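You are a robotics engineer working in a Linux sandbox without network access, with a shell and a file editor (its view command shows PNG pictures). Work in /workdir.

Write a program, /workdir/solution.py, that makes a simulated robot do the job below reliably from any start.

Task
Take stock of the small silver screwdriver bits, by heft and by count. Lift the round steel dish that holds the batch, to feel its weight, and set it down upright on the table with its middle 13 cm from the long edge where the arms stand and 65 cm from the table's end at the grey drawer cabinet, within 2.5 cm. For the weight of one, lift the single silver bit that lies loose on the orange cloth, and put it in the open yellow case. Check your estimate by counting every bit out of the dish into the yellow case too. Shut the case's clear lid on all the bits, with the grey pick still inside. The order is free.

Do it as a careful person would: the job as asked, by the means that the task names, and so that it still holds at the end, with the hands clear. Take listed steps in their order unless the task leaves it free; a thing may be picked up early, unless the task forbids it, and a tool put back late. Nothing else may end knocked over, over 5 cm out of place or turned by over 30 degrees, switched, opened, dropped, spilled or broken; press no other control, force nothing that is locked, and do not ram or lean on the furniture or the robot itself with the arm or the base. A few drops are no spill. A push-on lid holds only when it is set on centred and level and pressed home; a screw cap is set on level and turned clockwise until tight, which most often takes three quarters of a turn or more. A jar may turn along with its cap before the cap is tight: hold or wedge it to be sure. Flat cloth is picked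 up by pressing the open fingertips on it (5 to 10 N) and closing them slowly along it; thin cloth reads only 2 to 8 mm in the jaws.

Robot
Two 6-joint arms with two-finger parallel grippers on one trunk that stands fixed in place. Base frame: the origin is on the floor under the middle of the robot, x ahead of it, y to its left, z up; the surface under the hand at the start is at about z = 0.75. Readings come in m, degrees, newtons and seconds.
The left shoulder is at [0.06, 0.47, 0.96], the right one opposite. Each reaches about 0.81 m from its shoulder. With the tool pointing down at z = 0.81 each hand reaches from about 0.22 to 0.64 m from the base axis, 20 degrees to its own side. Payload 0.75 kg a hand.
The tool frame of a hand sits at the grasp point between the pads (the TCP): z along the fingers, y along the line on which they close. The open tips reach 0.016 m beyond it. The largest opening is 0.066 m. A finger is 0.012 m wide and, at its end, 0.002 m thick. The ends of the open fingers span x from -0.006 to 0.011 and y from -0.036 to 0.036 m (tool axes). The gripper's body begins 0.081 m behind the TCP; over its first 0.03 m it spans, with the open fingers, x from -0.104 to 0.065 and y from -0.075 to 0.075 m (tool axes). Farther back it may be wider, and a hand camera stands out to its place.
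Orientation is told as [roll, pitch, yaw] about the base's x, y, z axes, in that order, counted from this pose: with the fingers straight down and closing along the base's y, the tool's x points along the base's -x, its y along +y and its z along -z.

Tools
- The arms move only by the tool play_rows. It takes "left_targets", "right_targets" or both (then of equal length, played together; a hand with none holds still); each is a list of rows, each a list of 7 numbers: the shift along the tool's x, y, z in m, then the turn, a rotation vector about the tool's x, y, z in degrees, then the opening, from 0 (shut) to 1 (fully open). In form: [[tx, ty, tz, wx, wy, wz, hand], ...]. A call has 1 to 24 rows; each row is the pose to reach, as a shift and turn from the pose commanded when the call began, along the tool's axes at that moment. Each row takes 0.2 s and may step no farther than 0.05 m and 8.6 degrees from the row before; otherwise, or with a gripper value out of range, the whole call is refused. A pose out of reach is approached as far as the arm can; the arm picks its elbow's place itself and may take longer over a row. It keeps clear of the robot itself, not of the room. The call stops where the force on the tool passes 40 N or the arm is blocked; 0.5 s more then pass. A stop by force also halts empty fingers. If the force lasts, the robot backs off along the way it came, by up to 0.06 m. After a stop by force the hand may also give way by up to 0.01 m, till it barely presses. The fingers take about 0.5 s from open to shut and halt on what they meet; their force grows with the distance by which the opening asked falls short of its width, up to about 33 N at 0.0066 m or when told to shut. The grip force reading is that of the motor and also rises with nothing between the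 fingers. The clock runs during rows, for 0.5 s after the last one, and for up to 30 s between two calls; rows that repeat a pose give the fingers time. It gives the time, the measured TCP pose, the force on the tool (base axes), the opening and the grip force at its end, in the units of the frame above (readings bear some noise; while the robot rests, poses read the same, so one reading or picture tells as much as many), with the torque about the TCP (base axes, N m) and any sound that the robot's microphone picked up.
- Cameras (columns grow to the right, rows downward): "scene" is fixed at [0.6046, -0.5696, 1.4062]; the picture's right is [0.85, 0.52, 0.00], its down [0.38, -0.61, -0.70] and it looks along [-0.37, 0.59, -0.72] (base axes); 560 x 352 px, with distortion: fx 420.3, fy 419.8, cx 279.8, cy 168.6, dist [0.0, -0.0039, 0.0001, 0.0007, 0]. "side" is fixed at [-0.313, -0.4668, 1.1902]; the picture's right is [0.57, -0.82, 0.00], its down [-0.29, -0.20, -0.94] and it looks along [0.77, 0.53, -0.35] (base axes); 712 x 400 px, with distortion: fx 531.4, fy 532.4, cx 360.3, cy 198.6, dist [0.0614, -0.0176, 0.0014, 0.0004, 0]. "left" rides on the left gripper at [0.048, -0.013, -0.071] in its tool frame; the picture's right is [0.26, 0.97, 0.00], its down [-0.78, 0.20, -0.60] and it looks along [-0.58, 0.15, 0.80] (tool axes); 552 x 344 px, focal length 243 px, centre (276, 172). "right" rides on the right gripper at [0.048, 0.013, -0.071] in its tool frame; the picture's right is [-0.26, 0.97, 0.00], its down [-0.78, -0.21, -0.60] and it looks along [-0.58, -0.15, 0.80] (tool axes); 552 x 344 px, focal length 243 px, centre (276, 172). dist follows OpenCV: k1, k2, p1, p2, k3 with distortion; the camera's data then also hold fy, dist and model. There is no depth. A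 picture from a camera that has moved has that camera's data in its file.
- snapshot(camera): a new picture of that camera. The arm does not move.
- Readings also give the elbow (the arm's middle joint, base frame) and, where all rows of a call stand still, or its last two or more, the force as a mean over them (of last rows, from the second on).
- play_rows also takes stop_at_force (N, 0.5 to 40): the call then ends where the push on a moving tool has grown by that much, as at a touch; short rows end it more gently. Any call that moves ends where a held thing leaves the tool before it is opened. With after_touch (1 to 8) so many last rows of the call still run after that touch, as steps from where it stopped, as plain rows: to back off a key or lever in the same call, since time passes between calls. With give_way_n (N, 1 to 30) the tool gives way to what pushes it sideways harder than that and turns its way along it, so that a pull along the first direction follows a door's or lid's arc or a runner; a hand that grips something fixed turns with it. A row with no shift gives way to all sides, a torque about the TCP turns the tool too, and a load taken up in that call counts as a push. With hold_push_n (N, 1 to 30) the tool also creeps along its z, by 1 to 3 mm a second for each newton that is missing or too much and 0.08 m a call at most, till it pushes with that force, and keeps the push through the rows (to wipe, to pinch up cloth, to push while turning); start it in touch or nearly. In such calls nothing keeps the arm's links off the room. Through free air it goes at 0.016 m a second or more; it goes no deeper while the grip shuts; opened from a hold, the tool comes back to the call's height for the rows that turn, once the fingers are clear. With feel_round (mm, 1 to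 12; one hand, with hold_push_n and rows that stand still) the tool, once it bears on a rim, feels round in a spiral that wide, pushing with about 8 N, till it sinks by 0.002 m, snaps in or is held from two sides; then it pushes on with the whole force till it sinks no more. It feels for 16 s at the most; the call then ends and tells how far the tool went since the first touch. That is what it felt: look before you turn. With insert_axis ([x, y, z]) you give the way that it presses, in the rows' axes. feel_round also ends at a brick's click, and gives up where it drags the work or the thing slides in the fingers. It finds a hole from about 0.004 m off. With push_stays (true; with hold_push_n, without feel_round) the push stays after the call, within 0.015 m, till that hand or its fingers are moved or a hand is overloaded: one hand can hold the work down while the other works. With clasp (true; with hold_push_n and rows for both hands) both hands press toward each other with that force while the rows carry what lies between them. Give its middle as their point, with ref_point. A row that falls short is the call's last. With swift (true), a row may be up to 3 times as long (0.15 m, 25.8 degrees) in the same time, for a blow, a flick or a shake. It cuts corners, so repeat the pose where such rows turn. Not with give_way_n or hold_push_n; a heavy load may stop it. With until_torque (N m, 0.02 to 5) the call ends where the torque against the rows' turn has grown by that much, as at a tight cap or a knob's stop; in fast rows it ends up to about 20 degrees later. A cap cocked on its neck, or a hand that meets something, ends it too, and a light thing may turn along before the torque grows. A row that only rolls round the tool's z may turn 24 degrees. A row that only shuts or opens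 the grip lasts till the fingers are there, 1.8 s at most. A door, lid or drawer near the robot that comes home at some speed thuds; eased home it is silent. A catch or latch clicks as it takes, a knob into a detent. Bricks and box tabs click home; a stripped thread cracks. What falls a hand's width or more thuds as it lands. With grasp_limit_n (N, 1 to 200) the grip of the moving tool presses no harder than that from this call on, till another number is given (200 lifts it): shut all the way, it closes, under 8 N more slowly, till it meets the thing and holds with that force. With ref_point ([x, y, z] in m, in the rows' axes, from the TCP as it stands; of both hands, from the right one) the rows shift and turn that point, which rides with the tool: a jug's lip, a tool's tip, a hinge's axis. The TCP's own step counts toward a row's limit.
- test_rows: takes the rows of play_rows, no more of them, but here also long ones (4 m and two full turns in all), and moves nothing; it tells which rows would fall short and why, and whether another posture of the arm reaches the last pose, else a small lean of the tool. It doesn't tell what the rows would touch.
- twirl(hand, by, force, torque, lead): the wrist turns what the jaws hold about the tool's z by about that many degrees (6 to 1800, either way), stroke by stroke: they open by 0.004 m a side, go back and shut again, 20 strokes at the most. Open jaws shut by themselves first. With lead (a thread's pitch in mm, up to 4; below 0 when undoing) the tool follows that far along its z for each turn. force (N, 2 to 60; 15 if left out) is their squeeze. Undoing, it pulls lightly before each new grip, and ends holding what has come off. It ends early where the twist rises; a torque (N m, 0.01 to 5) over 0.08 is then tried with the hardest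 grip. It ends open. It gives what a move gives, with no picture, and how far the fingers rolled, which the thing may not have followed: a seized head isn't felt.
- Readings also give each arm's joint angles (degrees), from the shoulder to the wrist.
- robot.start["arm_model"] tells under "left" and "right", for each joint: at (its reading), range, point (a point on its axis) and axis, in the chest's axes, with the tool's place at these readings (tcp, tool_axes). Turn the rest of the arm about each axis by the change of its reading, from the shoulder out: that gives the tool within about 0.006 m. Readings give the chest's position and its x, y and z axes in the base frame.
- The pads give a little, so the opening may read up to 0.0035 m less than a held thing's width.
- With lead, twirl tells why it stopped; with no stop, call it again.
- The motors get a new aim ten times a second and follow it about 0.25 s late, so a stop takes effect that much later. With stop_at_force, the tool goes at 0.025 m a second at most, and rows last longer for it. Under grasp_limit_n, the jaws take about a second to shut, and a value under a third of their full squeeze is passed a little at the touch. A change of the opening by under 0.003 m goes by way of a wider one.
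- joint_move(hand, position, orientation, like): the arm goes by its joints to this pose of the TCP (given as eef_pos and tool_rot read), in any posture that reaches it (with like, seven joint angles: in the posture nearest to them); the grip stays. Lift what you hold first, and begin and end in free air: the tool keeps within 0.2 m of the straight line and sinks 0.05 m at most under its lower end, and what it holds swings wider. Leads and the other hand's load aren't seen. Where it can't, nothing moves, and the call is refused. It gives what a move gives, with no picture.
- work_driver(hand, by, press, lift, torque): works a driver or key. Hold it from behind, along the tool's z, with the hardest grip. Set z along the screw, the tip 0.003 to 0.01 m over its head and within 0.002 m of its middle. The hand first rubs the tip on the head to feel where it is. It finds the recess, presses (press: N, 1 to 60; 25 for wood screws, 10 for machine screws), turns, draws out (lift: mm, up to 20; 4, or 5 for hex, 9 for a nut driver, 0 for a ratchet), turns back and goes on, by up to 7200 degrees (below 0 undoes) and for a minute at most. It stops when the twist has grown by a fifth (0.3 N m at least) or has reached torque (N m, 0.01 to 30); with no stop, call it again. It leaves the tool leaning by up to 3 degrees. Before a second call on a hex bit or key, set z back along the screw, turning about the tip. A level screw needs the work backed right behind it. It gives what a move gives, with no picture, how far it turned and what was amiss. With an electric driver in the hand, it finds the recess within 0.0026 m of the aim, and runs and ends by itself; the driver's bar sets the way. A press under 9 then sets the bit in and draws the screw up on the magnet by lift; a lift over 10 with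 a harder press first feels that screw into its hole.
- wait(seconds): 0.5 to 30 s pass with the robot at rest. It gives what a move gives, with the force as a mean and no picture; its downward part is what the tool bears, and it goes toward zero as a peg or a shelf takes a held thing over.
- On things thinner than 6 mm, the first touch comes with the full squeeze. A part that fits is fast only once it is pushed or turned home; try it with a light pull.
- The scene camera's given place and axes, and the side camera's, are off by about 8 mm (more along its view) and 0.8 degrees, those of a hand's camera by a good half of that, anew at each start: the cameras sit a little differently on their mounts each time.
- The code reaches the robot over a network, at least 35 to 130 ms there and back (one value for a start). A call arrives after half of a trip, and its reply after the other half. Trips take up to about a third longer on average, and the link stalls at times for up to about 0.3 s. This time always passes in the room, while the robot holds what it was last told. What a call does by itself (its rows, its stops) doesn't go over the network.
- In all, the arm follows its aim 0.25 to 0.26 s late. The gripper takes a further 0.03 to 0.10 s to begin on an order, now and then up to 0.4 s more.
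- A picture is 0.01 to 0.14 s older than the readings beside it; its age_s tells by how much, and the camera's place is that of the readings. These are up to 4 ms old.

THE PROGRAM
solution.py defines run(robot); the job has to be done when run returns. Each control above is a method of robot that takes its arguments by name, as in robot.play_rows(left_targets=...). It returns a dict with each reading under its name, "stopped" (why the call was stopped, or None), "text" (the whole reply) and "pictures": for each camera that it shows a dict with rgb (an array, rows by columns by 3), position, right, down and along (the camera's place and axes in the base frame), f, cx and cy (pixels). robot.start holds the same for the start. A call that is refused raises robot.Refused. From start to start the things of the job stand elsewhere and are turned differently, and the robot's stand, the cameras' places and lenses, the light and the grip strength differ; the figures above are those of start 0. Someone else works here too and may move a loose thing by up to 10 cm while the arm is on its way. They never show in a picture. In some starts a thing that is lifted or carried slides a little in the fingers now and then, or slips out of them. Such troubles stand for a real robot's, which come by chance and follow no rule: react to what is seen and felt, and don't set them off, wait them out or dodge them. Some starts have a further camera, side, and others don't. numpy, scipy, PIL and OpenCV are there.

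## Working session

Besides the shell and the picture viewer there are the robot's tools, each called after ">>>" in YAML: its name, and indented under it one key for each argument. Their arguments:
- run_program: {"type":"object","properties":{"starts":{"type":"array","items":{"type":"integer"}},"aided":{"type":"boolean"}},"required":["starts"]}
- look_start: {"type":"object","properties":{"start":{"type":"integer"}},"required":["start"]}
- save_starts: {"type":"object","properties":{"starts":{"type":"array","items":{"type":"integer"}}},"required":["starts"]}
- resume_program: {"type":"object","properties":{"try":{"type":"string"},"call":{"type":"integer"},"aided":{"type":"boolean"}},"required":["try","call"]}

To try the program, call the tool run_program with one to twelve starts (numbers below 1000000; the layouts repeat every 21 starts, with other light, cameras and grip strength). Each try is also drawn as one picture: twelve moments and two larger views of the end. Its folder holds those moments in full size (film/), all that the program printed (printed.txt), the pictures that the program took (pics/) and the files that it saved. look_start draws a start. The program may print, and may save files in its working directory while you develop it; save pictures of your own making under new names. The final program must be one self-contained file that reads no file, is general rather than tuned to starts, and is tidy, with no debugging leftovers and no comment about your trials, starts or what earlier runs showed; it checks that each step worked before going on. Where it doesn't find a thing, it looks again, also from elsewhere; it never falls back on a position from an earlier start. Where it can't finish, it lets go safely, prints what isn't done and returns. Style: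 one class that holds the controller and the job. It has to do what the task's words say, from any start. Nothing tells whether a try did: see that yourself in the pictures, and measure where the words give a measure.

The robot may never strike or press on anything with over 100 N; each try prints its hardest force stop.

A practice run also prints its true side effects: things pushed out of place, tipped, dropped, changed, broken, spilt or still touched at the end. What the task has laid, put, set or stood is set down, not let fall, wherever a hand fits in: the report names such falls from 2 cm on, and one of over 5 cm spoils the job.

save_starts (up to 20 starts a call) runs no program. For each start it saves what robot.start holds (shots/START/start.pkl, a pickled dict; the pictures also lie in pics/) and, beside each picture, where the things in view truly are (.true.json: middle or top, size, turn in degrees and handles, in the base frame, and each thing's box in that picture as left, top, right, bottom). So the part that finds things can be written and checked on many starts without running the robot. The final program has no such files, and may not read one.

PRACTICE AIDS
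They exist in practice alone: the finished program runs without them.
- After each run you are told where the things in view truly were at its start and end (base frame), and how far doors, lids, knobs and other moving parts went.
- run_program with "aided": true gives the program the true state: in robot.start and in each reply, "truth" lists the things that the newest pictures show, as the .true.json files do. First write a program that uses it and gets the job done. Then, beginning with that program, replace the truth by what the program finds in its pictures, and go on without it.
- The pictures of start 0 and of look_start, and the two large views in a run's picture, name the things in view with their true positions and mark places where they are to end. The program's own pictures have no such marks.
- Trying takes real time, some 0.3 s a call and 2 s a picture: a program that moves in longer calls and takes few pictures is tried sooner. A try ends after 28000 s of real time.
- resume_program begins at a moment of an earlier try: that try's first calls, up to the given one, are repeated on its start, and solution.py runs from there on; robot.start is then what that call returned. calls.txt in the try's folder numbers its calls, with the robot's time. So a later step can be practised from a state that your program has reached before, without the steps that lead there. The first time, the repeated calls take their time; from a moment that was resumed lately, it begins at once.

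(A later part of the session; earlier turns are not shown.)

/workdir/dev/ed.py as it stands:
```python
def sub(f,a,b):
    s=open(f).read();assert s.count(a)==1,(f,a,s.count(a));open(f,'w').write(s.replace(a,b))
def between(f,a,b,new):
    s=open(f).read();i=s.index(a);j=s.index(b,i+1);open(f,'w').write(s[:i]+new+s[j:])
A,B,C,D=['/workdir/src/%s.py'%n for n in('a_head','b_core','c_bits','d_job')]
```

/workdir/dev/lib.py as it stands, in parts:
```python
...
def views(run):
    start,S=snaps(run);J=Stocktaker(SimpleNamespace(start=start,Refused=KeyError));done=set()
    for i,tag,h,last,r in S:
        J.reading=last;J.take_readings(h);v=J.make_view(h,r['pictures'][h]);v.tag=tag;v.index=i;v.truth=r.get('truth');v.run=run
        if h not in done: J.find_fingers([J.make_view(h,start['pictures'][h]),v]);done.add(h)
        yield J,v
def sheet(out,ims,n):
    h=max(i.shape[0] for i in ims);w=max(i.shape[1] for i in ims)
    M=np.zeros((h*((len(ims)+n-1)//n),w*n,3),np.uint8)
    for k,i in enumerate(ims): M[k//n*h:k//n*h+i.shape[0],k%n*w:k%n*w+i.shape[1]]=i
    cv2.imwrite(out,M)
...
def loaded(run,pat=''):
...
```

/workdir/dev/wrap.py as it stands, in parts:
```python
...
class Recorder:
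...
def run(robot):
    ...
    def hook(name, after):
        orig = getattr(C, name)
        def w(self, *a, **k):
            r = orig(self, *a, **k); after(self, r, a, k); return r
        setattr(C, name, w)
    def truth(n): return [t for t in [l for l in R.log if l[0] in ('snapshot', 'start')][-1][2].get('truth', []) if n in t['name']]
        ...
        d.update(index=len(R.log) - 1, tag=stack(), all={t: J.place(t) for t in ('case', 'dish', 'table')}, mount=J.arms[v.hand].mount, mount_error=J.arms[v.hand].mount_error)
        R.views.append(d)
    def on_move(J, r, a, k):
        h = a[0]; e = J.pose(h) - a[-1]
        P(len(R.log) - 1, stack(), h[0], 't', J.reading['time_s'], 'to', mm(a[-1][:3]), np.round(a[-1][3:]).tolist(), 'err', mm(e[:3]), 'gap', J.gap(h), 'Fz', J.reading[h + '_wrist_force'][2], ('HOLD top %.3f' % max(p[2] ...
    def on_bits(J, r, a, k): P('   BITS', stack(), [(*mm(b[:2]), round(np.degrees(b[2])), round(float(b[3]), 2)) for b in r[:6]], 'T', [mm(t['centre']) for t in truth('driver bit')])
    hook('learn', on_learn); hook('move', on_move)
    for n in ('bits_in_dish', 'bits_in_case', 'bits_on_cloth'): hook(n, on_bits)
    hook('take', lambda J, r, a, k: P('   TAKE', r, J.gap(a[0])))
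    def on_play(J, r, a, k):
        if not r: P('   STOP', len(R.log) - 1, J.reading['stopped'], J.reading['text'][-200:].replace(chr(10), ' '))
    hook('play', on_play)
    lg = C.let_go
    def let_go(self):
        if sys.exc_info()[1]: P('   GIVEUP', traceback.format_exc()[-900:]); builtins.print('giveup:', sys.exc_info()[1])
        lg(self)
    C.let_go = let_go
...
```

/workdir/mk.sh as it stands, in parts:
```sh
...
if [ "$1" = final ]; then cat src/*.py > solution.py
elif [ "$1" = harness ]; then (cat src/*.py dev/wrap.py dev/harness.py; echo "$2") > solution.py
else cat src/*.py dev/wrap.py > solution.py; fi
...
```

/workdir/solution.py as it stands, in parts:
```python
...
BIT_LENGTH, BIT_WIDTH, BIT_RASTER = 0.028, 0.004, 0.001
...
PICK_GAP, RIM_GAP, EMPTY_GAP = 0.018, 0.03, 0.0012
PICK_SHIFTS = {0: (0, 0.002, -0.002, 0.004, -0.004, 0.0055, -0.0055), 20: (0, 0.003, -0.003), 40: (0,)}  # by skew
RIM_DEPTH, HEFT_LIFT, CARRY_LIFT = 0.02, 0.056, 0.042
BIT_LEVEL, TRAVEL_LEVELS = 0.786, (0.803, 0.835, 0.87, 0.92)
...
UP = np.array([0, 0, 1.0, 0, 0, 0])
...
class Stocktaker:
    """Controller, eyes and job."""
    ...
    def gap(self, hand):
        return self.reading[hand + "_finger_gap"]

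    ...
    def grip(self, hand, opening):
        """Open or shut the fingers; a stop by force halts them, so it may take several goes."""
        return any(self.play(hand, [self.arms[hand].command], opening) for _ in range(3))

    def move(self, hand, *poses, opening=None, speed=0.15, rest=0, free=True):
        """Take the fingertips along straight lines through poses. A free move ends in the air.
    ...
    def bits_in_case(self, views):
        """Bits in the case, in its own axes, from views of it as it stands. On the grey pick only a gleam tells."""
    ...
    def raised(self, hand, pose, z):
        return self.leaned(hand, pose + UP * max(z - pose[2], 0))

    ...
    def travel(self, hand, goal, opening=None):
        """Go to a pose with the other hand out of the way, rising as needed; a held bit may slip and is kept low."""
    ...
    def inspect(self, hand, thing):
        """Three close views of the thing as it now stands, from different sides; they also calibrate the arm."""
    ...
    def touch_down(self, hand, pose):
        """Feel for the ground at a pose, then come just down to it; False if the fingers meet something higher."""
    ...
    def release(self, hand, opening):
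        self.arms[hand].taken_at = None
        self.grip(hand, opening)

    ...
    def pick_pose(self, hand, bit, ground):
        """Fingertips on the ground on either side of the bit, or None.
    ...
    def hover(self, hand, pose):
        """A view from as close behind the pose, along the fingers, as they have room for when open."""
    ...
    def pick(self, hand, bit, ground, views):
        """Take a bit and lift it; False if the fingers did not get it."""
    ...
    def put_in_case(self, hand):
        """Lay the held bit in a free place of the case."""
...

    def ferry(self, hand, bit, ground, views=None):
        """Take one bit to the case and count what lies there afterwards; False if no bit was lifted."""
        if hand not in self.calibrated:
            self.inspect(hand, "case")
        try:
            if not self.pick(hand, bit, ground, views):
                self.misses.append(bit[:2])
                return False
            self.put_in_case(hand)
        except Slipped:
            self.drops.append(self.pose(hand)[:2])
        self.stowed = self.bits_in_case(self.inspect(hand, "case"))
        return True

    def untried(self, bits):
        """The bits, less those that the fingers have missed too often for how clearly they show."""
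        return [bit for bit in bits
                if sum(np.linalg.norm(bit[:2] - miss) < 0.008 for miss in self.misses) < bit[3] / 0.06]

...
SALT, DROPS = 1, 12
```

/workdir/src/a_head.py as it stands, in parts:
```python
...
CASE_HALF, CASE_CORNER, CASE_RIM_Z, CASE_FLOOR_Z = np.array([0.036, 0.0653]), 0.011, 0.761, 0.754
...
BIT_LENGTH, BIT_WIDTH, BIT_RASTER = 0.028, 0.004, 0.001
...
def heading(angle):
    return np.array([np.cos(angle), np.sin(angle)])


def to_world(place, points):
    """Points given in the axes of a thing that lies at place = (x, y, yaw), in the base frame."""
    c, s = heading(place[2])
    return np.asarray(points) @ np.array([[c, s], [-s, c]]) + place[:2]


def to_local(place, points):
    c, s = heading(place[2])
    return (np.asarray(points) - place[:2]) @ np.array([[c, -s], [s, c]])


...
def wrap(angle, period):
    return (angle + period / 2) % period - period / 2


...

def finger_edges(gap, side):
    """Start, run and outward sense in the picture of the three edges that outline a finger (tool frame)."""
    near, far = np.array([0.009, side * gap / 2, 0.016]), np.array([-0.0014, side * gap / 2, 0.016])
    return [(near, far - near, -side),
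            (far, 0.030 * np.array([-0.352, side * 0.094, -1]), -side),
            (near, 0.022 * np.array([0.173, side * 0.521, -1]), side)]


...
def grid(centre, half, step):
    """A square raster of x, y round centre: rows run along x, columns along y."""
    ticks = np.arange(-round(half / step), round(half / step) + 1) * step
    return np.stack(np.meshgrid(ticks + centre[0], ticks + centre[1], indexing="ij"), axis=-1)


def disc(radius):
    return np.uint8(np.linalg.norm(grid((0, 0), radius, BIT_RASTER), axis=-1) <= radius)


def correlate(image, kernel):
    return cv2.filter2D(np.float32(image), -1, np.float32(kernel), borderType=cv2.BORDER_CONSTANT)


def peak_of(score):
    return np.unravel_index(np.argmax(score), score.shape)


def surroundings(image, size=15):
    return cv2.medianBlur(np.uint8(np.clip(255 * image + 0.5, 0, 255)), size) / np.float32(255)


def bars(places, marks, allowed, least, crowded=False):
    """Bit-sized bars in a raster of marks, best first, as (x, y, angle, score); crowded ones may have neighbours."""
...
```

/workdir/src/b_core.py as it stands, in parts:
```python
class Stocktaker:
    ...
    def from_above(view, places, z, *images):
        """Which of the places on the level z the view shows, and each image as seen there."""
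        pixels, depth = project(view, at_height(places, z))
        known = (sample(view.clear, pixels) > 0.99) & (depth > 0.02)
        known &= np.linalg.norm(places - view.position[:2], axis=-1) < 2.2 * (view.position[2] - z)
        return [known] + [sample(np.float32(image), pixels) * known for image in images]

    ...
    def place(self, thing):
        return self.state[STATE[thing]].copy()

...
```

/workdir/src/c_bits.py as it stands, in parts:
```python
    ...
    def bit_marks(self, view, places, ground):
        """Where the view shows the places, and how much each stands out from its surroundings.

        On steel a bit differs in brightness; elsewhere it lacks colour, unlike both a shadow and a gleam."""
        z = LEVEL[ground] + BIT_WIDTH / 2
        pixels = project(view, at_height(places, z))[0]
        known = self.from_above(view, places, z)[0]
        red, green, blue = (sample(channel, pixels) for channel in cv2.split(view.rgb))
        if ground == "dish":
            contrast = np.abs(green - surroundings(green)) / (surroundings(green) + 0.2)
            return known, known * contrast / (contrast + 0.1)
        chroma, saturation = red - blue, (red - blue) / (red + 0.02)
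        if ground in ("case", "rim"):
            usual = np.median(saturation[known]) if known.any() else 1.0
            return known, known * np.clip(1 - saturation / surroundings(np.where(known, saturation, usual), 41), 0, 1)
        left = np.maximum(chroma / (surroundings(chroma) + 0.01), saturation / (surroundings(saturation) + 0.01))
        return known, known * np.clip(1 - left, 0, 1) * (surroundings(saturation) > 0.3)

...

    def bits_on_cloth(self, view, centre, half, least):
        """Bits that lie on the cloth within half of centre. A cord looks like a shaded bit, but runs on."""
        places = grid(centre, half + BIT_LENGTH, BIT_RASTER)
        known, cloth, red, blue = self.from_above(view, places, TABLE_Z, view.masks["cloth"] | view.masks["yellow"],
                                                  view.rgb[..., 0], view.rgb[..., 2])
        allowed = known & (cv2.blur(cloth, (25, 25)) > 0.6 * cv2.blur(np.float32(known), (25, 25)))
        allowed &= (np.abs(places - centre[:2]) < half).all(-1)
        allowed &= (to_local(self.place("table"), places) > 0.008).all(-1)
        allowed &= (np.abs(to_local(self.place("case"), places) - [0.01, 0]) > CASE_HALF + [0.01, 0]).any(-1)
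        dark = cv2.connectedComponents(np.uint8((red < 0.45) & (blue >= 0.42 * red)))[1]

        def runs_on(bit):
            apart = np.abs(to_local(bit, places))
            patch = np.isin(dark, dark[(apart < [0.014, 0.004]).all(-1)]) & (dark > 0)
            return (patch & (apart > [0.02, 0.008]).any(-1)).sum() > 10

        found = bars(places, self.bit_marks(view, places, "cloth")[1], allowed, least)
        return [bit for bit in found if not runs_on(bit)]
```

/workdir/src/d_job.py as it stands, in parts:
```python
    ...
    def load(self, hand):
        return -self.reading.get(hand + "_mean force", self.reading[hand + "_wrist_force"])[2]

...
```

>>> run_program:
  starts: [0,2,8,13,14]
  aided: true

```text
start 0: the program ran to its end; ended at 148 s after 98 calls; force stops 0; side effects: none; picture: runs/025_start0/film.png
truly, at the start (base frame, m): steel parts dish middle [0.38, -0.25, 0.771], turned -90.0 degrees; orange work table top [0.69, 0.372, 0.75], turned -90.0 degrees; driver bit middle [0.316, -0.03, 0.752], turned -90.0 degrees; yellow bit case middle [0.399, -0.06, 0.756], turned -90.0 degrees; driver bit middle [0.396, -0.235, 0.766], turned -90.0 degrees; driver bit middle [0.366, -0.265, 0.766], turned -90.0 degrees; bit case lid middle [0.465, -0.06, 0.786], turned to 125.3 degrees (shut 0.0, open 180.0); plastic opening pick middle [0.393, -0.019, 0.755], turned -90.0 degrees; blue parts tray middle [0.62, -0.27, 0.759], turned -87.0 degrees
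truly, at the end (base frame, m): steel parts dish middle [0.38, -0.25, 0.771], turned -90.0 degrees; orange work table top [0.69, 0.372, 0.75], turned -90.0 degrees; driver bit middle [0.388, -0.109, 0.756], turned -17.0 degrees; yellow bit case middle [0.403, -0.062, 0.756], turned -90.0 degrees; driver bit middle [0.396, -0.235, 0.766], turned -90.0 degrees; driver bit middle [0.366, -0.265, 0.766], turned -90.0 degrees; bit case lid middle [0.47, -0.061, 0.784], turned to 129.3 degrees (shut 0.0, open 180.0); dryer heat switch middle [0.599, 0.487, 0.798], slid to -0.0 (shut 0.0, open 0.009); blue parts tray middle [0.62, -0.27, 0.759], turned -87.0 degrees; dusting brush middle [0.644, -0.47, 0.754], turned -6.0 degrees; hair dryer middle [0.645, 0.531, 0.792], turned -99.0 degrees
truly, parts that move: bit case lid turns from 0 (shut) to 180 (open) degrees: 125.3 at the start, 125.3 to 129.3 on the way, 129.3 at the end; dryer heat switch slides from 0 (shut) to 9 (open) mm: -0 at the start, -0 to -0 on the way, -0 at the end

start 2: the program ran to its end; ended at 176 s after 120 calls; force stops 0; side effects: none; picture: runs/025_start2/film.png
truly, at the start (base frame, m): steel parts dish middle [0.33, -0.15, 0.771], turned -90.0 degrees; driver bit middle [0.266, 0.07, 0.752], turned -90.0 degrees; yellow bit case middle [0.349, 0.04, 0.756], turned -90.0 degrees; driver bit middle [0.346, -0.135, 0.766], turned -90.0 degrees; driver bit middle [0.316, -0.165, 0.766], turned -90.0 degrees; bit case lid middle [0.415, 0.04, 0.786], turned to 125.3 degrees (shut 0.0, open 180.0); plastic opening pick middle [0.343, 0.081, 0.755], turned -90.0 degrees; blue parts tray middle [0.57, -0.17, 0.759], turned -87.0 degrees; hair dryer cord middle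 [0.576, 0.208, 0.756]; dusting brush middle [0.594, -0.369, 0.754], turned -6.0 degrees
truly, at the end (base frame, m): steel parts dish middle [0.33, -0.15, 0.771], turned -90.0 degrees; orange work table top [0.64, 0.472, 0.75], turned -90.0 degrees; driver bit middle [0.331, 0.054, 0.756], turned 41.0 degrees; yellow bit case middle [0.35, 0.038, 0.756], turned -89.0 degrees; driver bit middle [0.346, -0.135, 0.766], turned -90.0 degrees; driver bit middle [0.316, -0.165, 0.766], turned -90.0 degrees; bit case lid middle [0.417, 0.039, 0.785], turned to 126.7 degrees (shut 0.0, open 180.0); dusting brush middle [0.594, -0.369, 0.754], turned -6.0 degrees; plastic opening pick middle [0.344, 0.082, 0.755], turned -90.0 degrees; hair dryer cord middle [0.576, 0.208, 0.756]; hair dryer middle [0.595, 0.631, 0.792], turned -99.0 degrees
truly, parts that move: bit case lid turns from 0 (shut) to 180 (open) degrees: 125.3 at the start, 125.3 to 126.7 on the way, 126.7 at the end; dryer heat switch slides from 0 (shut) to 9 (open) mm: -0 at the start, -0 to -0 on the way, -0 at the end; dryer power switch slides from 0 (shut) to 9 (open) mm: -0 at the start, -0 to -0 on the way, -0 at the end

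start 8: the program ran to its end; ended at 403 s after 261 calls; force stops 0; side effects: bit case was pushed out of place; picture: runs/025_start8/film.png
truly, at the start (base frame, m): steel parts dish middle [0.33, -0.1, 0.771], turned -90.0 degrees; driver bit middle [0.266, 0.12, 0.752], turned -90.0 degrees; yellow bit case middle [0.349, 0.09, 0.756], turned -90.0 degrees; driver bit middle [0.346, -0.085, 0.766], turned -90.0 degrees; driver bit middle [0.316, -0.115, 0.766], turned -90.0 degrees; bit case lid middle [0.415, 0.09, 0.786], turned to 125.3 degrees (shut 0.0, open 180.0); plastic opening pick middle [0.343, 0.131, 0.755], turned -90.0 degrees; hair dryer cord middle [0.576, 0.258, 0.756]; blue parts tray middle [0.57, -0.12, 0.759], turned -87.0 degrees
truly, at the end (base frame, m): steel parts dish middle [0.33, -0.1, 0.771], turned -90.0 degrees; driver bit middle [0.392, 0.237, 0.756], turned 29.0 degrees; yellow bit case middle [0.39, 0.267, 0.756], turned -67.0 degrees; driver bit middle [0.346, -0.085, 0.766], turned -90.0 degrees; driver bit middle [0.316, -0.115, 0.766], turned -90.0 degrees; bit case lid middle [0.461, 0.297, 0.76], turned to 168.6 degrees (shut 0.0, open 180.0); plastic opening pick middle [0.349, 0.301, 0.755], turned 153.0 degrees; hair dryer cord middle [0.576, 0.258, 0.756]; dusting brush middle [0.594, -0.319, 0.754], turned -6.0 degrees
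truly, parts that move: bit case lid turns from 0 (shut) to 180 (open) degrees: 125.3 at the start, 125.3 to 168.6 on the way, 168.6 at the end; dryer heat switch slides from 0 (shut) to 9 (open) mm: -0 at the start, -0 to -0 on the way, -0 at the end; tweezers leg turns from 0 (shut) to 5 (open) degrees: -0 at the start, -0 to -0 on the way, -0 at the end; silver laptop lid turns from 0 (shut) to 130 (open) degrees: -0 at the start, -0 to -0 on the way, -0 at the end
slipped at 195

start 13: the program ran to its end; ended at 133 s after 89 calls; force stops 0; side effects: none; picture: runs/025_start13/film.png
truly, at the start (base frame, m): steel parts dish middle [0.38, -0.15, 0.771], turned -90.0 degrees; orange work table top [0.69, 0.472, 0.75], turned -90.0 degrees; driver bit middle [0.316, 0.07, 0.752], turned -90.0 degrees; yellow bit case middle [0.399, 0.04, 0.756], turned -90.0 degrees; driver bit middle [0.396, -0.135, 0.766], turned -90.0 degrees; driver bit middle [0.366, -0.165, 0.766], turned -90.0 degrees; bit case lid middle [0.465, 0.04, 0.786], turned to 125.3 degrees (shut 0.0, open 180.0); plastic opening pick middle [0.393, 0.081, 0.755], turned -90.0 degrees; hair dryer cord middle [0.626, 0.208, 0.756]; blue parts tray middle [0.62, -0.17, 0.759], turned -87.0 degrees
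truly, at the end (base frame, m): steel parts dish middle [0.38, -0.15, 0.771], turned -90.0 degrees; orange work table top [0.69, 0.472, 0.75], turned -90.0 degrees; driver bit middle [0.356, 0.041, 0.752], turned 86.0 degrees; yellow bit case middle [0.397, 0.04, 0.756], turned -90.0 degrees; driver bit middle [0.396, -0.135, 0.766], turned -90.0 degrees; driver bit middle [0.366, -0.165, 0.766], turned -90.0 degrees; bit case lid middle [0.465, 0.04, 0.783], turned to 131.0 degrees (shut 0.0, open 180.0); dryer heat switch middle [0.599, 0.587, 0.798], slid to -0.0 (shut 0.0, open 0.009); dryer power switch middle [0.626, 0.583, 0.808], slid to -0.0 (shut 0.0, open 0.009); plastic opening pick middle [0.391, 0.081, 0.755], turned -90.0 degrees; dusting brush middle [0.644, -0.37, 0.754], turned -6.0 degrees
truly, parts that move: bit case lid turns from 0 (shut) to 180 (open) degrees: 125.3 at the start, 125.3 to 131 on the way, 131 at the end; dryer heat switch slides from 0 (shut) to 9 (open) mm: -0 at the start, -0 to -0 on the way, -0 at the end; dryer power switch slides from 0 (shut) to 9 (open) mm: -0 at the start, -0 to -0 on the way, -0 at the end

start 14: the program ran to its end; ended at 142 s after 94 calls; force stops 0; side effects: none; picture: runs/025_start14/film.png
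truly, at the start (base frame, m): steel parts dish middle [0.33, -0.25, 0.771], turned -90.0 degrees; orange work table top [0.64, 0.373, 0.75], turned -90.0 degrees; driver bit middle [0.266, -0.03, 0.752], turned -90.0 degrees; yellow bit case middle [0.349, -0.06, 0.756], turned -90.0 degrees; driver bit middle [0.346, -0.235, 0.766], turned -90.0 degrees; driver bit middle [0.316, -0.265, 0.766], turned -90.0 degrees; bit case lid middle [0.415, -0.06, 0.786], turned to 125.3 degrees (shut 0.0, open 180.0); plastic opening pick middle [0.343, -0.019, 0.755], turned -90.0 degrees; hair dryer cord middle [0.576, 0.108, 0.756]; blue parts tray middle [0.57, -0.27, 0.759], turned -87.0 degrees; dusting brush middle [0.594, -0.469, 0.754], turned -6.0 degrees; spare memory module middle [0.73, -0.39, 0.752], turned -102.0 degrees
truly, at the end (base frame, m): steel parts dish middle [0.33, -0.25, 0.771], turned -90.0 degrees; orange work table top [0.64, 0.373, 0.75], turned -90.0 degrees; driver bit middle [0.34, -0.104, 0.756], turned -179.0 degrees; yellow bit case middle [0.348, -0.051, 0.756], turned -90.0 degrees; driver bit middle [0.346, -0.235, 0.766], turned -90.0 degrees; driver bit middle [0.316, -0.265, 0.766], turned -90.0 degrees; bit case lid middle [0.414, -0.051, 0.785], turned to 126.1 degrees (shut 0.0, open 180.0); dryer heat switch middle [0.549, 0.487, 0.798], slid to -0.0 (shut 0.0, open 0.009); dryer power switch middle [0.576, 0.483, 0.808], slid to -0.0 (shut 0.0, open 0.009); blue parts tray middle [0.57, -0.27, 0.759], turned -87.0 degrees; dusting brush middle [0.594, -0.469, 0.754], turned -6.0 degrees; hair dryer middle [0.595, 0.531, 0.792], turned -99.0 degrees
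truly, parts that move: bit case lid turns from 0 (shut) to 180 (open) degrees: 125.3 at the start, 125.3 to 126.1 on the way, 126.1 at the end; dryer heat switch slides from 0 (shut) to 9 (open) mm: -0 at the start, -0 to -0 on the way, -0 at the end; dryer power switch slides from 0 (shut) to 9 (open) mm: -0 at the start, -0 to -0 on the way, -0 at the end
```

```bash
cd /workdir && for r in runs/025_start*; do echo "== $r"; grep -E "^RIM" $r/out.txt | sed 's/RIM //' | paste - - | cut -c1-130; done
```

```text
== runs/025_start0
take cloth True False z 0.7508 gap 0.0	state 36 [-51.  29.] 85 0.752 [0.749, 0.755]
take cloth True True z 0.7518 gap 0.0026	state 59 [-20. -48.] -46 0.759 [0.752, 0.765]
take rim True False z 0.7636 gap 0.0	state 77 [-14. -46.] -19 0.756 [0.753, 0.759]
take rim True False z 0.7604 gap 0.0	state 96 [-15. -47.] -17 0.756 [0.753, 0.759]
== runs/025_start13
take cloth True True z 0.7491 gap 0.0031	state 39 [ 4. 53.] -65 0.76 [0.752, 0.769]
take rim True True z 0.7567 gap 0.0029	state 61 [-42.  -1.] 86 0.752 [0.75, 0.754]
take cloth False False z 0.7614 gap 0.0174	state 74 [-43.   0.] 86 0.752 [0.75, 0.754]
take cloth False False z 0.7595 gap 0.0178	state 87 [-41.   1.] 86 0.752 [0.75, 0.754]
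== runs/025_start14
take cloth True True z 0.7500 gap 0.0027	state 36 [-23.  32.] 19 0.761 [0.755, 0.767]
take rim True True z 0.7574 gap 0.0027	state 57 [ -8. -53.] 3 0.756 [0.753, 0.759]
take rim True False z 0.7634 gap 0.0	state 75 [ -8. -52.] 2 0.756 [0.753, 0.759]
take rim True False z 0.7636 gap 0.0	state 92 [ -8. -53.] 1 0.756 [0.753, 0.759]
== runs/025_start2
take cloth True True z 0.7499 gap 0.0028	state 39 [-9. 34.] -28 0.757 [0.754, 0.76]
take rim True True z 0.7564 gap 0.0032	state 60 [-10.  48.] -37 0.757 [0.754, 0.76]
take rim True True z 0.7555 gap 0.0032	state 81 [-19.  13.] 46 0.756 [0.754, 0.758]
take rim True False z 0.7571 gap 0.0	state 100 [-20.  14.] 34 0.756 [0.754, 0.758]
take rim True False z 0.7571 gap 0.0	state 118 [-19.  16.] 40 0.756 [0.753, 0.759]
== runs/025_start8
take cloth True True z 0.7499 gap 0.0032	state 38 [-29. -32.] 10 0.764 [0.754, 0.774]
take rim True True z 0.7629 gap 0.0029	state 58 [ -7. -55.] 61 0.761 [0.753, 0.769]
take rim True True z 0.7631 gap 0.0029	state 82 [-22.  -6.] 88 0.758 [0.753, 0.763]
take rim True True z 0.7583 gap 0.0029	state 106 [-15.  47.] -62 0.757 [0.755, 0.759]
take rim True False z 0.7576 gap 0.0	state 124 [-15.  46.] -45 0.757 [0.755, 0.759]
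take rim True True z 0.7548 gap 0.0032	state 145 [-14. -32.] -18 0.756 [0.754, 0.758]
take rim True False z 0.7602 gap 0.0	state 163 [-14. -33.] -13 0.756 [0.754, 0.758]
take rim True True z 0.7543 gap 0.004	state 184 [-15. -33.] 1 0.756 [0.753, 0.759]
take rim True True z 0.7557 gap 0.004	state 201 [-11. -35.] -1 0.756 [0.754, 0.758]
take rim True True z 0.7550 gap 0.004	state 222 [ -9. -30.] 7 0.756 [0.753, 0.759]
take rim True False z 0.7596 gap 0.0	state 240 [ -9. -30.] 6 0.756 [0.753, 0.759]
take rim True False z 0.7599 gap 0.0	state 259 [-10. -28.] 6 0.756 [0.753, 0.759]
```

```bash
cd /workdir && python3 - <<'E'
exec(open('dev/ed.py').read())
sub(C,'''    def bits_on_cloth(self''','''    def bits_on_rim(self, views):
        """Bits that reach onto the rim of the case, where they would stop the lid; scored by their mark on the rim."""
        offsets = grid((0, 0), 0.1, BIT_RASTER)
        known, marks = np.sum([self.bit_marks(view, to_world(view.found["case"], offsets), "rim") for view in views], 0)
        marks /= np.maximum(known, 1)
        beyond = np.linalg.norm(np.maximum(np.abs(offsets) - CASE_HALF + CASE_CORNER, 0), axis=-1) - CASE_CORNER
        on_rim = cv2.blur(marks, (2, 2)) * (np.abs(beyond + 0.0015) < 0.001)
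        case, found = self.place("case"), []
        for bit in bars(offsets, marks, beyond < 0.003, 0.12, crowded=True):
            mark = on_rim[(np.abs(to_local(bit, offsets)) < [0.018, 0.003]).all(-1)].max()
            found.append(np.r_[to_world(case, bit[:2]), bit[2] + case[2], mark, bit[3]])
        return found

    def bits_on_cloth(self''')
E
cat > dev/rimv.py <<'E'
exec(open('dev/lib.py').read())
import itertools
rows=[];ims=[]
for run in sorted(r[5:] for a in sys.argv[1:] for r in glob.glob('runs/'+a)):
    if not glob.glob(f'runs/{run}/views.pkl'): continue
    grp=[]
    for J,v in loaded(run,'(^|ferry/|shut_lid/|rim/)inspect/look_at#'):
        if 'case' not in v.found: grp=[];continue
        grp=[v]+(grp if grp and v.index-grp[0].index<=4 and 'case' not in v.moved else [])
        if len(grp)<3: continue
        G,grp=grp,[]
        F=J.bits_on_rim(G);best=max(F,key=lambda b:b[3]) if F else None
        over=-9;tb=None
        if v.truth:
            c=[t for t in v.truth if 'yellow' in t['name']][0];c=np.r_[c['centre'][:2],np.radians(c['yaw']+90)]
            for t in v.truth:
                if t['name']=='driver bit' and 0.7545<t['centre'][2] and np.linalg.norm(t['centre'][:2]-c[:2])<0.085:
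                    p=to_local(c,t['centre'][:2]);a=np.radians(t['yaw'])-c[2];e=np.array([p+s*0.0135*heading(a) for s in(1,-1)])
                    o=(np.linalg.norm(np.maximum(np.abs(e)-CASE_HALF+CASE_CORNER,0),axis=-1)-CASE_CORNER).max()*1e3
                    if t['foot_top_z'][1]>0.7635 and o>over: over=o;tb=(*(p*1e3).round(),round(np.degrees(wrap(a,np.pi))),t['centre'][2])
        m=best[3] if best is not None else 0
        rows.append((over,m))
        if over>-8 or m>0.2:
            l=to_local(J.place('case'),best[:2])*1e3 if best is not None else np.zeros(2)
            print(run,v.index,'over %.0f'%over,[float(x) for x in tb or []],'| mark %.2f'%m,*(['bar %.2f'%best[-1],l.round().tolist(),round(np.degrees(wrap(best[2]-J.place('case')[2],np.pi)))] if best is not None else []))
            for w in G:
                k,*ch=J.from_above(w,to_world(w.found['case'],grid((0,0),0.08,0.0007)[45:-45]),0.763,*cv2.split(w.rgb))
                ims.append(np.uint8(np.clip(np.dstack(ch[::-1]),0,1)*255)[::-1,::-1].copy())
R=np.array(rows);print(len(R),'negatives marks: pcts',np.percentile(R[R[:,0]<=-8,1],[50,90,99,100]).round(2).tolist())
if ims: sheet('view/a.png',ims[:36],6)
E
python3 dev/rimv.py '025*' '023*' '022*' | cut -c1-150 | tail -30; echo; for r in 017 022 023 021 020 019; do echo -n "$r: "; cat runs/${r}_*/printed.txt | grep -c "slipped at"; done
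```

```text
025_start0 77 over -9 [] | mark 0.36 bar 0.24 [38.0, 28.0] -75
025_start0 96 over -9 [] | mark 0.35 bar 0.23 [38.0, 27.0] -75
025_start13 18 over -9 [] | mark 0.33 bar 0.20 [38.0, -29.0] 68
025_start13 39 over -0 [4.0, 53.0, -65.0, 0.76] | mark 0.38 bar 0.18 [-10.0, 58.0] 30
025_start13 61 over -9 [] | mark 0.29 bar 0.21 [38.0, 5.0] 68
025_start13 74 over -9 [] | mark 0.30 bar 0.17 [38.0, 41.0] 75
025_start13 87 over -9 [] | mark 0.31 bar 0.16 [38.0, -37.0] -83
025_start14 16 over -9 [] | mark 0.24 bar 0.19 [38.0, -5.0] -68
025_start14 36 over -0 [-23.0, 32.0, 19.0, 0.761] | mark 0.33 bar 0.30 [-20.0, 29.0] -7
025_start14 57 over -9 [] | mark 0.26 bar 0.19 [38.0, -5.0] -68
025_start14 75 over -9 [] | mark 0.25 bar 0.18 [38.0, -5.0] -68
025_start14 92 over -9 [] | mark 0.24 bar 0.19 [38.0, -3.0] -75
025_start2 18 over -9 [] | mark 0.23 bar 0.17 [38.0, -29.0] 68
025_start2 39 over -9 [] | mark 0.23 bar 0.19 [38.0, 38.0] 75
025_start2 60 over -9 [] | mark 0.24 bar 0.17 [38.0, 37.0] 75
025_start2 81 over -9 [] | mark 0.26 bar 0.18 [38.0, 43.0] 83
025_start2 100 over -9 [] | mark 0.24 bar 0.14 [38.0, 43.0] -90
025_start2 118 over -9 [] | mark 0.24 bar 0.18 [38.0, -31.0] -75
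025_start8 18 over -9 [] | mark 0.21 bar 0.14 [38.0, -36.0] -75
025_start8 38 over 6 [-29.0, -32.0, 10.0, 0.764] | mark 0.43 bar 0.29 [-29.0, -32.0] 30
025_start8 58 over 2 [-7.0, -55.0, 61.0, 0.761] | mark 0.55 bar 0.50 [-8.0, -50.0] 75
025_start8 82 over -9 [] | mark 0.32 bar 0.17 [38.0, -29.0] 75
025_start8 106 over -9 [] | mark 0.24 bar 0.15 [38.0, 36.0] 75
025_start8 124 over -9 [] | mark 0.27 bar 0.15 [37.0, 36.0] 75
025_start8 145 over -9 [] | mark 0.26 bar 0.16 [38.0, -28.0] 68
025_start8 163 over -9 [] | mark 0.24 bar 0.17 [38.0, 38.0] 75
025_start8 184 over -9 [] | mark 0.25 bar 0.14 [37.0, -3.0] -75
025_start8 201 over -9 [] | mark 0.24 bar 0.16 [38.0, -39.0] -83
025_start8 222 over -9 [] | mark 0.23 bar 0.12 [36.0, 34.0] 83
132 negatives marks: pcts [0.26, 0.33, 0.36, 0.36]

017: 0
022: 0
023: 1
021: 0
020: 1
019: 0core:748: RuntimeWarning: divide by zero encountered in divide
```

View /workdir/view/a.png

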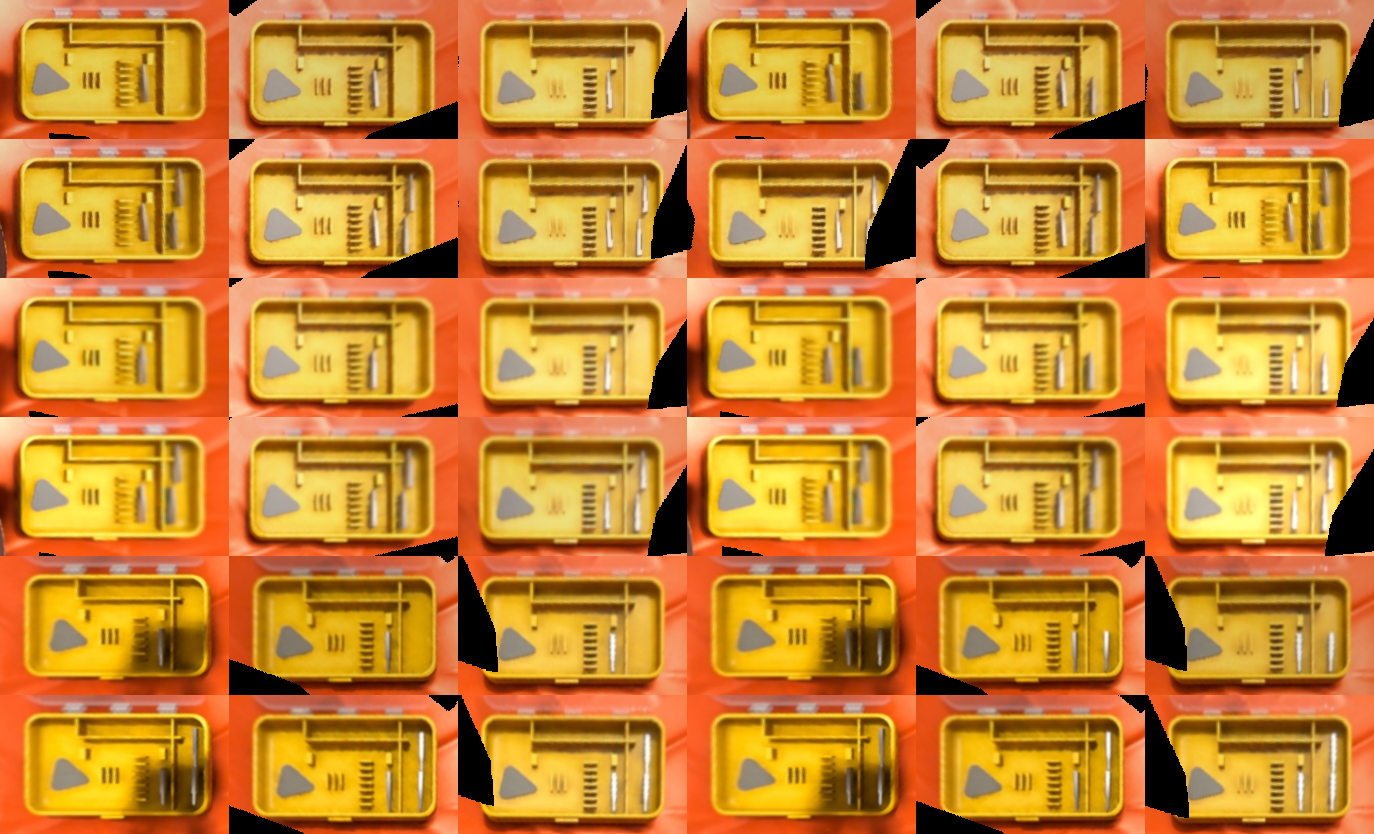

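```bash
cd /workdir && python3 - <<'E'
exec(open('dev/ed.py').read())
between(C,'    def bits_on_rim(self','    def bits_on_cloth(self','''    def mark_on_rim(self, views):
        """x, y and strength of the greyest spot on the case's rim, the hinge aside; a bit there would stop the lid."""
        offsets = grid((0, 0), 0.085, BIT_RASTER)
        known, marks = np.sum([self.bit_marks(view, to_world(view.found["case"], offsets), "rim") for view in views], 0)
        rim = (np.abs(off_case(offsets)[0] + 0.002) < 0.001) & (offsets[..., 0] < CASE_HALF[0] - 0.005)
        marks = rim * cv2.blur(marks / np.maximum(known, 1), (3, 3))
        return np.r_[to_world(self.place("case"), offsets[peak_of(marks)]), marks.max()]

''')
sub(C,'''            return known, known * np.clip(1 - saturation / surroundings(np.where(known, saturation, usual), 41), 0, 1)
''','''            around = np.maximum(surroundings(np.where(known, saturation, usual), 41), 0.01)
            return known, known * np.clip(1 - saturation / around, 0, 1)
''')
sub(A,'''def finger_edges(''','''def off_case(points):
    """How far points, given in the case's axes, lie beyond its outline, and the angle of the way outwards."""
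    beyond = points - np.clip(points, CASE_CORNER - CASE_HALF, CASE_HALF - CASE_CORNER)
    return np.linalg.norm(beyond, axis=-1) - CASE_CORNER, np.arctan2(beyond[..., 1], beyond[..., 0])


def finger_edges(''')
s=open('dev/rimv.py').read()
s=s.replace("F=J.bits_on_rim(G);best=max(F,key=lambda b:b[3]) if F else None","best=J.mark_on_rim(G)").replace("m=best[3] if best is not None else 0","m=best[2]")
s=s.replace("*(['bar %.2f'%best[-1],l.round().tolist(),round(np.degrees(wrap(best[2]-J.place('case')[2],np.pi)))] if best is not None else [])","l.round().tolist()").replace("m>0.2:","m>0.17:")
open('dev/rimv.py','w').write(s)
E
timeout 560 python3 dev/rimv.py '025*' '023*' '022*' '017*' | cut -c1-120 | tail -30
```

```text
022_start75 48 over -9 [] | mark 0.21 [-3.0, -63.0]
022_start75 97 over -9 [] | mark 0.17 [-34.0, -21.0]
023_start17 18 over -9 [] | mark 0.19 [-19.0, -63.0]
023_start17 122 over -9 [] | mark 0.19 [-10.0, -64.0]
023_start25 18 over -9 [] | mark 0.17 [-4.0, -63.0]
023_start25 157 over -9 [] | mark 0.17 [12.0, -63.0]
023_start3 16 over -9 [] | mark 0.20 [30.0, -62.0]
023_start3 105 over -9 [] | mark 0.21 [30.0, -62.0]
023_start3 157 over -9 [] | mark 0.23 [30.0, -62.0]
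023_start3 200 over -9 [] | mark 0.20 [30.0, -62.0]
023_start7 93 over -9 [] | mark 0.19 [-17.0, -63.0]
023_start9 18 over -9 [] | mark 0.24 [-20.0, -63.0]
023_start9 96 over -9 [] | mark 0.28 [-3.0, -63.0]
023_start9 145 over -9 [] | mark 0.21 [-34.0, -24.0]
023_start9 174 over -9 [] | mark 0.20 [-34.0, -22.0]
023_start9 194 over -9 [] | mark 0.21 [-34.0, -13.0]
025_start0 59 over -6 [-20.0, -48.0, -46.0, 0.759] | mark 0.15 [-33.0, -40.0]
025_start0 77 over -9 [] | mark 0.21 [-33.0, -41.0]
025_start13 39 over -0 [4.0, 53.0, -65.0, 0.76] | mark 0.30 [-1.0, 63.0]
025_start14 36 over -0 [-23.0, 32.0, 19.0, 0.761] | mark 0.33 [-33.0, 29.0]
025_start2 81 over -9 [] | mark 0.17 [-33.0, 4.0]
025_start2 100 over -9 [] | mark 0.40 [-33.0, 8.0]
025_start2 118 over -9 [] | mark 0.38 [-33.0, 11.0]
025_start8 38 over 6 [-29.0, -32.0, 10.0, 0.764] | mark 0.43 [-33.0, -34.0]
025_start8 58 over 2 [-7.0, -55.0, 61.0, 0.761] | mark 0.54 [-12.0, -63.0]
025_start8 184 over -9 [] | mark 0.17 [-33.0, -31.0]
025_start8 222 over -9 [] | mark 0.21 [-33.0, 51.0]
025_start8 240 over -9 [] | mark 0.22 [-33.0, 53.0]
025_start8 259 over -9 [] | mark 0.25 [-33.0, 52.0]
179 negatives marks: pcts [0.13, 0.2, 0.31, 0.4]
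```

```bash
cd /workdir && cat > dev/rimc.py <<'E'
exec(open('dev/lib.py').read())
import os
for run in sorted(r[5:] for a in sys.argv[1:] for r in glob.glob('runs/'+a)):
    if not glob.glob(f'runs/{run}/views.pkl') or os.path.exists(f'cache/rim_{run}.pkl'): continue
    grp=[];out=[]
    for J,v in loaded(run,'(^|ferry/|shut_lid/|check_case/)inspect/look_at#'):
        if 'case' not in v.found: grp=[];continue
        grp=[v]+(grp if grp and v.index-grp[0].index<=4 and 'case' not in v.moved else [])
        if len(grp)<3: continue
        G,grp=grp,[];over=-9;tb=None
        if v.truth:
            c=[t for t in v.truth if 'yellow' in t['name']][0];c=np.r_[c['centre'][:2],np.radians(c['yaw']+90)]
            for t in v.truth:
                if t['name']=='driver bit' and 0.7545<t['centre'][2] and np.linalg.norm(t['centre'][:2]-c[:2])<0.085:
                    p=to_local(c,t['centre'][:2]);a=np.radians(t['yaw'])-c[2];e=np.array([p+s*0.0135*heading(a) for s in(1,-1)])
                    o=off_case(e)[0].max()*1e3
                    if t['foot_top_z'][1]>0.7635 and o>over: over=o;tb=(*(p*1e3).round(),round(np.degrees(wrap(a,np.pi))),t['centre'][2])
        o=grid((0,0),0.085,BIT_RASTER)
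        out.append((run,v.index,over,tb,np.float16([J.bit_marks(w,to_world(w.found['case'],o),'rim') for w in G])))
    pickle.dump(out,open(f'cache/rim_{run}.pkl','wb'))
E
cat > dev/rimt.py <<'E'
exec(open('dev/lib.py').read())
D=[x for f in sorted(glob.glob('cache/rim_*.pkl')) for x in pickle.load(open(f,'rb'))]
o=grid((0,0),0.085,BIT_RASTER);d=off_case(o)[0];pos=np.array([x[2]>-3 for x in D]);neg=np.array([x[2]<-8 for x in D])
for comb in('mean','min'):
  for mid,w in((-0.002,0.001),(-0.0015,0.001),(-0.001,0.001)):
    for base in(0,1):
        rim=(np.abs(d-mid)<=w)&(o[...,0]<CASE_HALF[0]-0.005);S=[]
        for x in D:
            k,m=np.float32(x[4]).transpose(1,0,2,3)
            M=m.sum(0)/np.maximum(k.sum(0),1) if comb=='mean' else np.where(k>0,m,1).min(0)*k.any(0)
            near,far=[correlate(M*rim,disc(r))/np.maximum(correlate(rim,disc(r)),1) for r in(0.0015,0.009)]
            S.append((rim*(near-base*far)).max())
        S=np.array(S);print(comb,mid,base,'pos',np.sort(S[pos]).round(2).tolist()[:9],'neg',np.sort(S[neg])[::-1][[0,1,2,5,20]].round(2).tolist())
E
timeout 570 python3 dev/rimc.py '025*' '023*' '022*' '017*'; python3 dev/rimt.py
```

```text
mean -0.002 0 pos [0.23999999463558197, 0.33000001311302185, 0.4300000071525574, 0.5199999809265137] neg [0.3499999940395355, 0.3400000035762787, 0.30000001192092896, 0.25, 0.20000000298023224]
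mean -0.002 1 pos [0.17000000178813934, 0.23000000417232513, 0.27000001072883606, 0.33000001311302185] neg [0.20999999344348907, 0.20000000298023224, 0.10000000149011612, 0.09000000357627869, 0.07000000029802322]
mean -0.0015 0 pos [0.23999999463558197, 0.3199999928474426, 0.4099999964237213, 0.5199999809265137] neg [0.30000001192092896, 0.27000001072883606, 0.25999999046325684, 0.23999999463558197, 0.20000000298023224]
mean -0.0015 1 pos [0.17000000178813934, 0.20000000298023224, 0.25999999046325684, 0.33000001311302185] neg [0.12999999523162842, 0.10999999940395355, 0.10999999940395355, 0.07000000029802322, 0.05999999865889549]
mean -0.001 0 pos [0.17000000178813934, 0.3199999928474426, 0.4099999964237213, 0.47999998927116394] neg [0.27000001072883606, 0.25999999046325684, 0.23999999463558197, 0.2199999988079071, 0.18000000715255737]
mean -0.001 1 pos [0.12999999523162842, 0.20000000298023224, 0.25999999046325684, 0.3199999928474426] neg [0.12999999523162842, 0.10999999940395355, 0.10999999940395355, 0.07999999821186066, 0.05999999865889549]
min -0.002 0 pos [0.11999999731779099, 0.2800000011920929, 0.28999999165534973, 0.36000001430511475] neg [0.25999999046325684, 0.23000000417232513, 0.23000000417232513, 0.1899999976158142, 0.14000000059604645]
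min -0.002 1 pos [0.03999999910593033, 0.20999999344348907, 0.2199999988079071, 0.23999999463558197] neg [0.12999999523162842, 0.10999999940395355, 0.10999999940395355, 0.10000000149011612, 0.05999999865889549]
min -0.0015 0 pos [0.11999999731779099, 0.25999999046325684, 0.25999999046325684, 0.36000001430511475] neg [0.25999999046325684, 0.23999999463558197, 0.23000000417232513, 0.20000000298023224, 0.15000000596046448]
min -0.0015 1 pos [0.029999999329447746, 0.1899999976158142, 0.20000000298023224, 0.23999999463558197] neg [0.14000000059604645, 0.10999999940395355, 0.10000000149011612, 0.09000000357627869, 0.07000000029802322]
min -0.001 0 pos [0.10000000149011612, 0.25999999046325684, 0.25999999046325684, 0.3199999928474426] neg [0.23999999463558197, 0.20999999344348907, 0.20000000298023224, 0.17000000178813934, 0.12999999523162842]
min -0.001 1 pos [0.029999999329447746, 0.1899999976158142, 0.20000000298023224, 0.23000000417232513] neg [0.15000000596046448, 0.10000000149011612, 0.10000000149011612, 0.09000000357627869, 0.07000000029802322]
```

```bash
cd /workdir && python3 - <<'E'
exec(open('dev/ed.py').read())
between(C,'    def mark_on_rim(self','    def bits_on_cloth(self','''    def bit_on_rim(self, views):
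        """Where a bit lies on the rim of the case, in its axes, or None. The grey hinge is left out."""
        offsets = grid((0, 0), 0.085, BIT_RASTER)
        known, marks = np.sum([self.bit_marks(view, to_world(view.found["case"], offsets), "rim") for view in views], 0)
        rim = (np.abs(off_case(offsets)[0] + 0.0015) <= 0.001) & (offsets[..., 0] < CASE_HALF[0] - 0.005)
        marks *= rim / np.maximum(known, 1)
        spot, around = (correlate(marks, disc(radius)) / np.maximum(correlate(rim, disc(radius)), 1)
                        for radius in (0.0015, 0.009))
        score = rim * (spot - around)
        return offsets[peak_of(score)] if score.max() > 0.12 else None

''')
sub(A,'RIM_DEPTH, HEFT_LIFT','NUDGES = {"rim": (-0.0035, 0.02, -0.014), "cloth": (0.007, 0.044, 0.025)}  # beyond the case\'s outline, gap, shift\nRIM_DEPTH, HEFT_LIFT')
between(D,'    def ferry(self','    def untried(self','''    def nudge(self, hand, point, ground):
        """Pinch a bit that lies on the case's wall or against it, closing along the wall, and lay it clear of it.

        The point is given in the case's axes; returns by how much the bit was shifted."""
        (beyond, gap, shift), (apart, outward) = NUDGES[ground], off_case(point)
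        point = point + (beyond - apart) * heading(outward)
        for hovering in (False, True):
            case = self.place("case")
            pose = self.pick_pose(hand, np.r_[to_world(case, point), case[2] + outward], ground)
            if pose is None or not (hovering or "case" in self.hover(hand, pose).found):
                return np.zeros(2)
        self.grip(hand, gap)
        held = (self.touch_down(hand, pose) and self.grip(hand, 0.0)
                and (EMPTY_GAP < self.gap(hand) < 0.006 or abs(self.gap(hand) - BIT_LENGTH) < 0.005))
        step = np.r_[held * shift * heading(case[2] + outward), 0, 0, 0, 0]
        if held:
            self.move(hand, pose + 0.012 * UP, pose + step + 0.012 * UP, speed=0.04)
            self.move(hand, pose + step + 0.002 * UP, speed=0.03, rest=1, free=False)
        self.release(hand, self.gap(hand) + 0.008)
        self.move(hand, self.raised(hand, pose + step, TRAVEL_LEVELS[0]), speed=0.06)
        return step[:2]

    def check_case(self, hand):
        """Count the bits in the case; one that lies on its rim would stop the lid and is moved in first."""
        views = self.inspect(hand, "case")
        for _ in range(3):
            point = self.bit_on_rim(views)
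            if point is None:
                break
            self.nudge(hand, point, "rim")
            views = self.inspect(hand, "case")
        self.stowed = self.bits_in_case(views)

    def ferry(self, hand, bit, ground, views=None):
        """Take one bit to the case and count what lies there afterwards; False if no bit was lifted."""
        if hand not in self.calibrated:
            self.inspect(hand, "case")
        point = to_local(self.place("case"), bit[:2])
        if ground == "cloth" and off_case(point)[0] < 0.011:
            bit = bit + np.r_[self.nudge(hand, point, ground), 0, 0]
        try:
            if not self.pick(hand, bit, ground, views):
                self.misses.append(bit[:2])
                return False
            self.put_in_case(hand)
        except Slipped:
            self.drops.append(self.pose(hand)[:2])
        self.check_case(hand)
        return True

''')
sub('dev/wrap.py',"    hook('take',","    hook('bit_on_rim', lambda J, r, a, k: P('   RIM', None if r is None else mm(r), 'T', [mm(t['centre']) for t in truth('driver bit')]))\n    hook('nudge', lambda J, r, a, k: P('   NUDGE', a[2], mm(a[1]), mm(r)))\n    hook('take',")
E
cat > dev/rim.py <<'E'

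# ---- development harness: each bit is let go near the case's rim once, as if it had slipped ----
def disturbed(R, P):
    rng = np.random.default_rng(int(abs(sum(R.start['left_eef_pos']) * 1e4)) + SALT)
    J = Stocktaker(R); put = J.put_in_case; pick = J.pick; todo = []
    def picking(h, bit, ground, views):
        r = pick(h, bit, ground, views)
        if r and (ground == 'dish' or not hasattr(J, 'first')): todo.append(1); J.first = 1
        return r
    def dropping(h):
        if not todo: return put(h)
        todo.clear(); case = J.place('case'); wall = rng.random() < WALL
        side = rng.choice(3, p=[0.6, 0.2, 0.2]); a = rng.uniform(75, 105) if wall else rng.uniform(-50, 50)
        d = -rng.uniform(0.003, 0.008) if wall else 0.014 * np.cos(np.radians(a)) - rng.uniform(0.002, 0.008)
        u, v = [(-CASE_HALF[0] + d, rng.uniform(-0.05, 0.05)), (rng.uniform(-0.02, 0.01), CASE_HALF[1] - d), (rng.uniform(-0.02, 0.01), d - CASE_HALF[1])][side]
        p = J.pick_pose(h, np.r_[to_world(case, [u, v]), case[2] + np.radians(a + 90 * (side > 0)), 0.5], 'rim')
        if p is None: return put(h)
        p = p + UP * rng.uniform(0.002, 0.006); P('   DROP', 'wall' if wall else 'rim', round(u * 1e3), round(v * 1e3))
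        J.travel(h, J.raised(h, p, 0.786)); J.move(h, p, speed=0.04, rest=1, free=False); J.release(h, 0.012); J.move(h, J.raised(h, p, 0.79))
        raise Slipped
    J.pick, J.put_in_case = picking, dropping
    return J
E
cat > dev/rs.sh <<'E'
#!/bin/bash
for r in /workdir/runs/$1_start*; do echo "== $(basename $r)"; grep -E "^   (DROP|NUDGE|STOP|GIVEUP|RIM|TAKE)|BITS.*check_case" $r/out.txt | sed -E 's/ T \[.*//; s/\.[0-9]([],])/\1/g; s/BITS [^ ]*check_case (.*)/\1/; s/STOP.*/STOP/' | awk '/^ *\[/{printf "n=%d | ", gsub(/\(/,"("); next} {gsub(/^ +/,""); printf "%s; ", $0} END{print ""}' | sed -E 's/TAKE True [0-9.]*/T/g; s/TAKE False [0-9.]*/F/g; s/RIM None/-/g'; done
E
chmod +x dev/rs.sh; (cat src/*.py dev/wrap.py dev/rim.py; echo "SALT, WALL = 1, 0.3") > solution.py; awk 'length>120{print FILENAME": "FNR}' src/*.py
```

```text
(no output)
```

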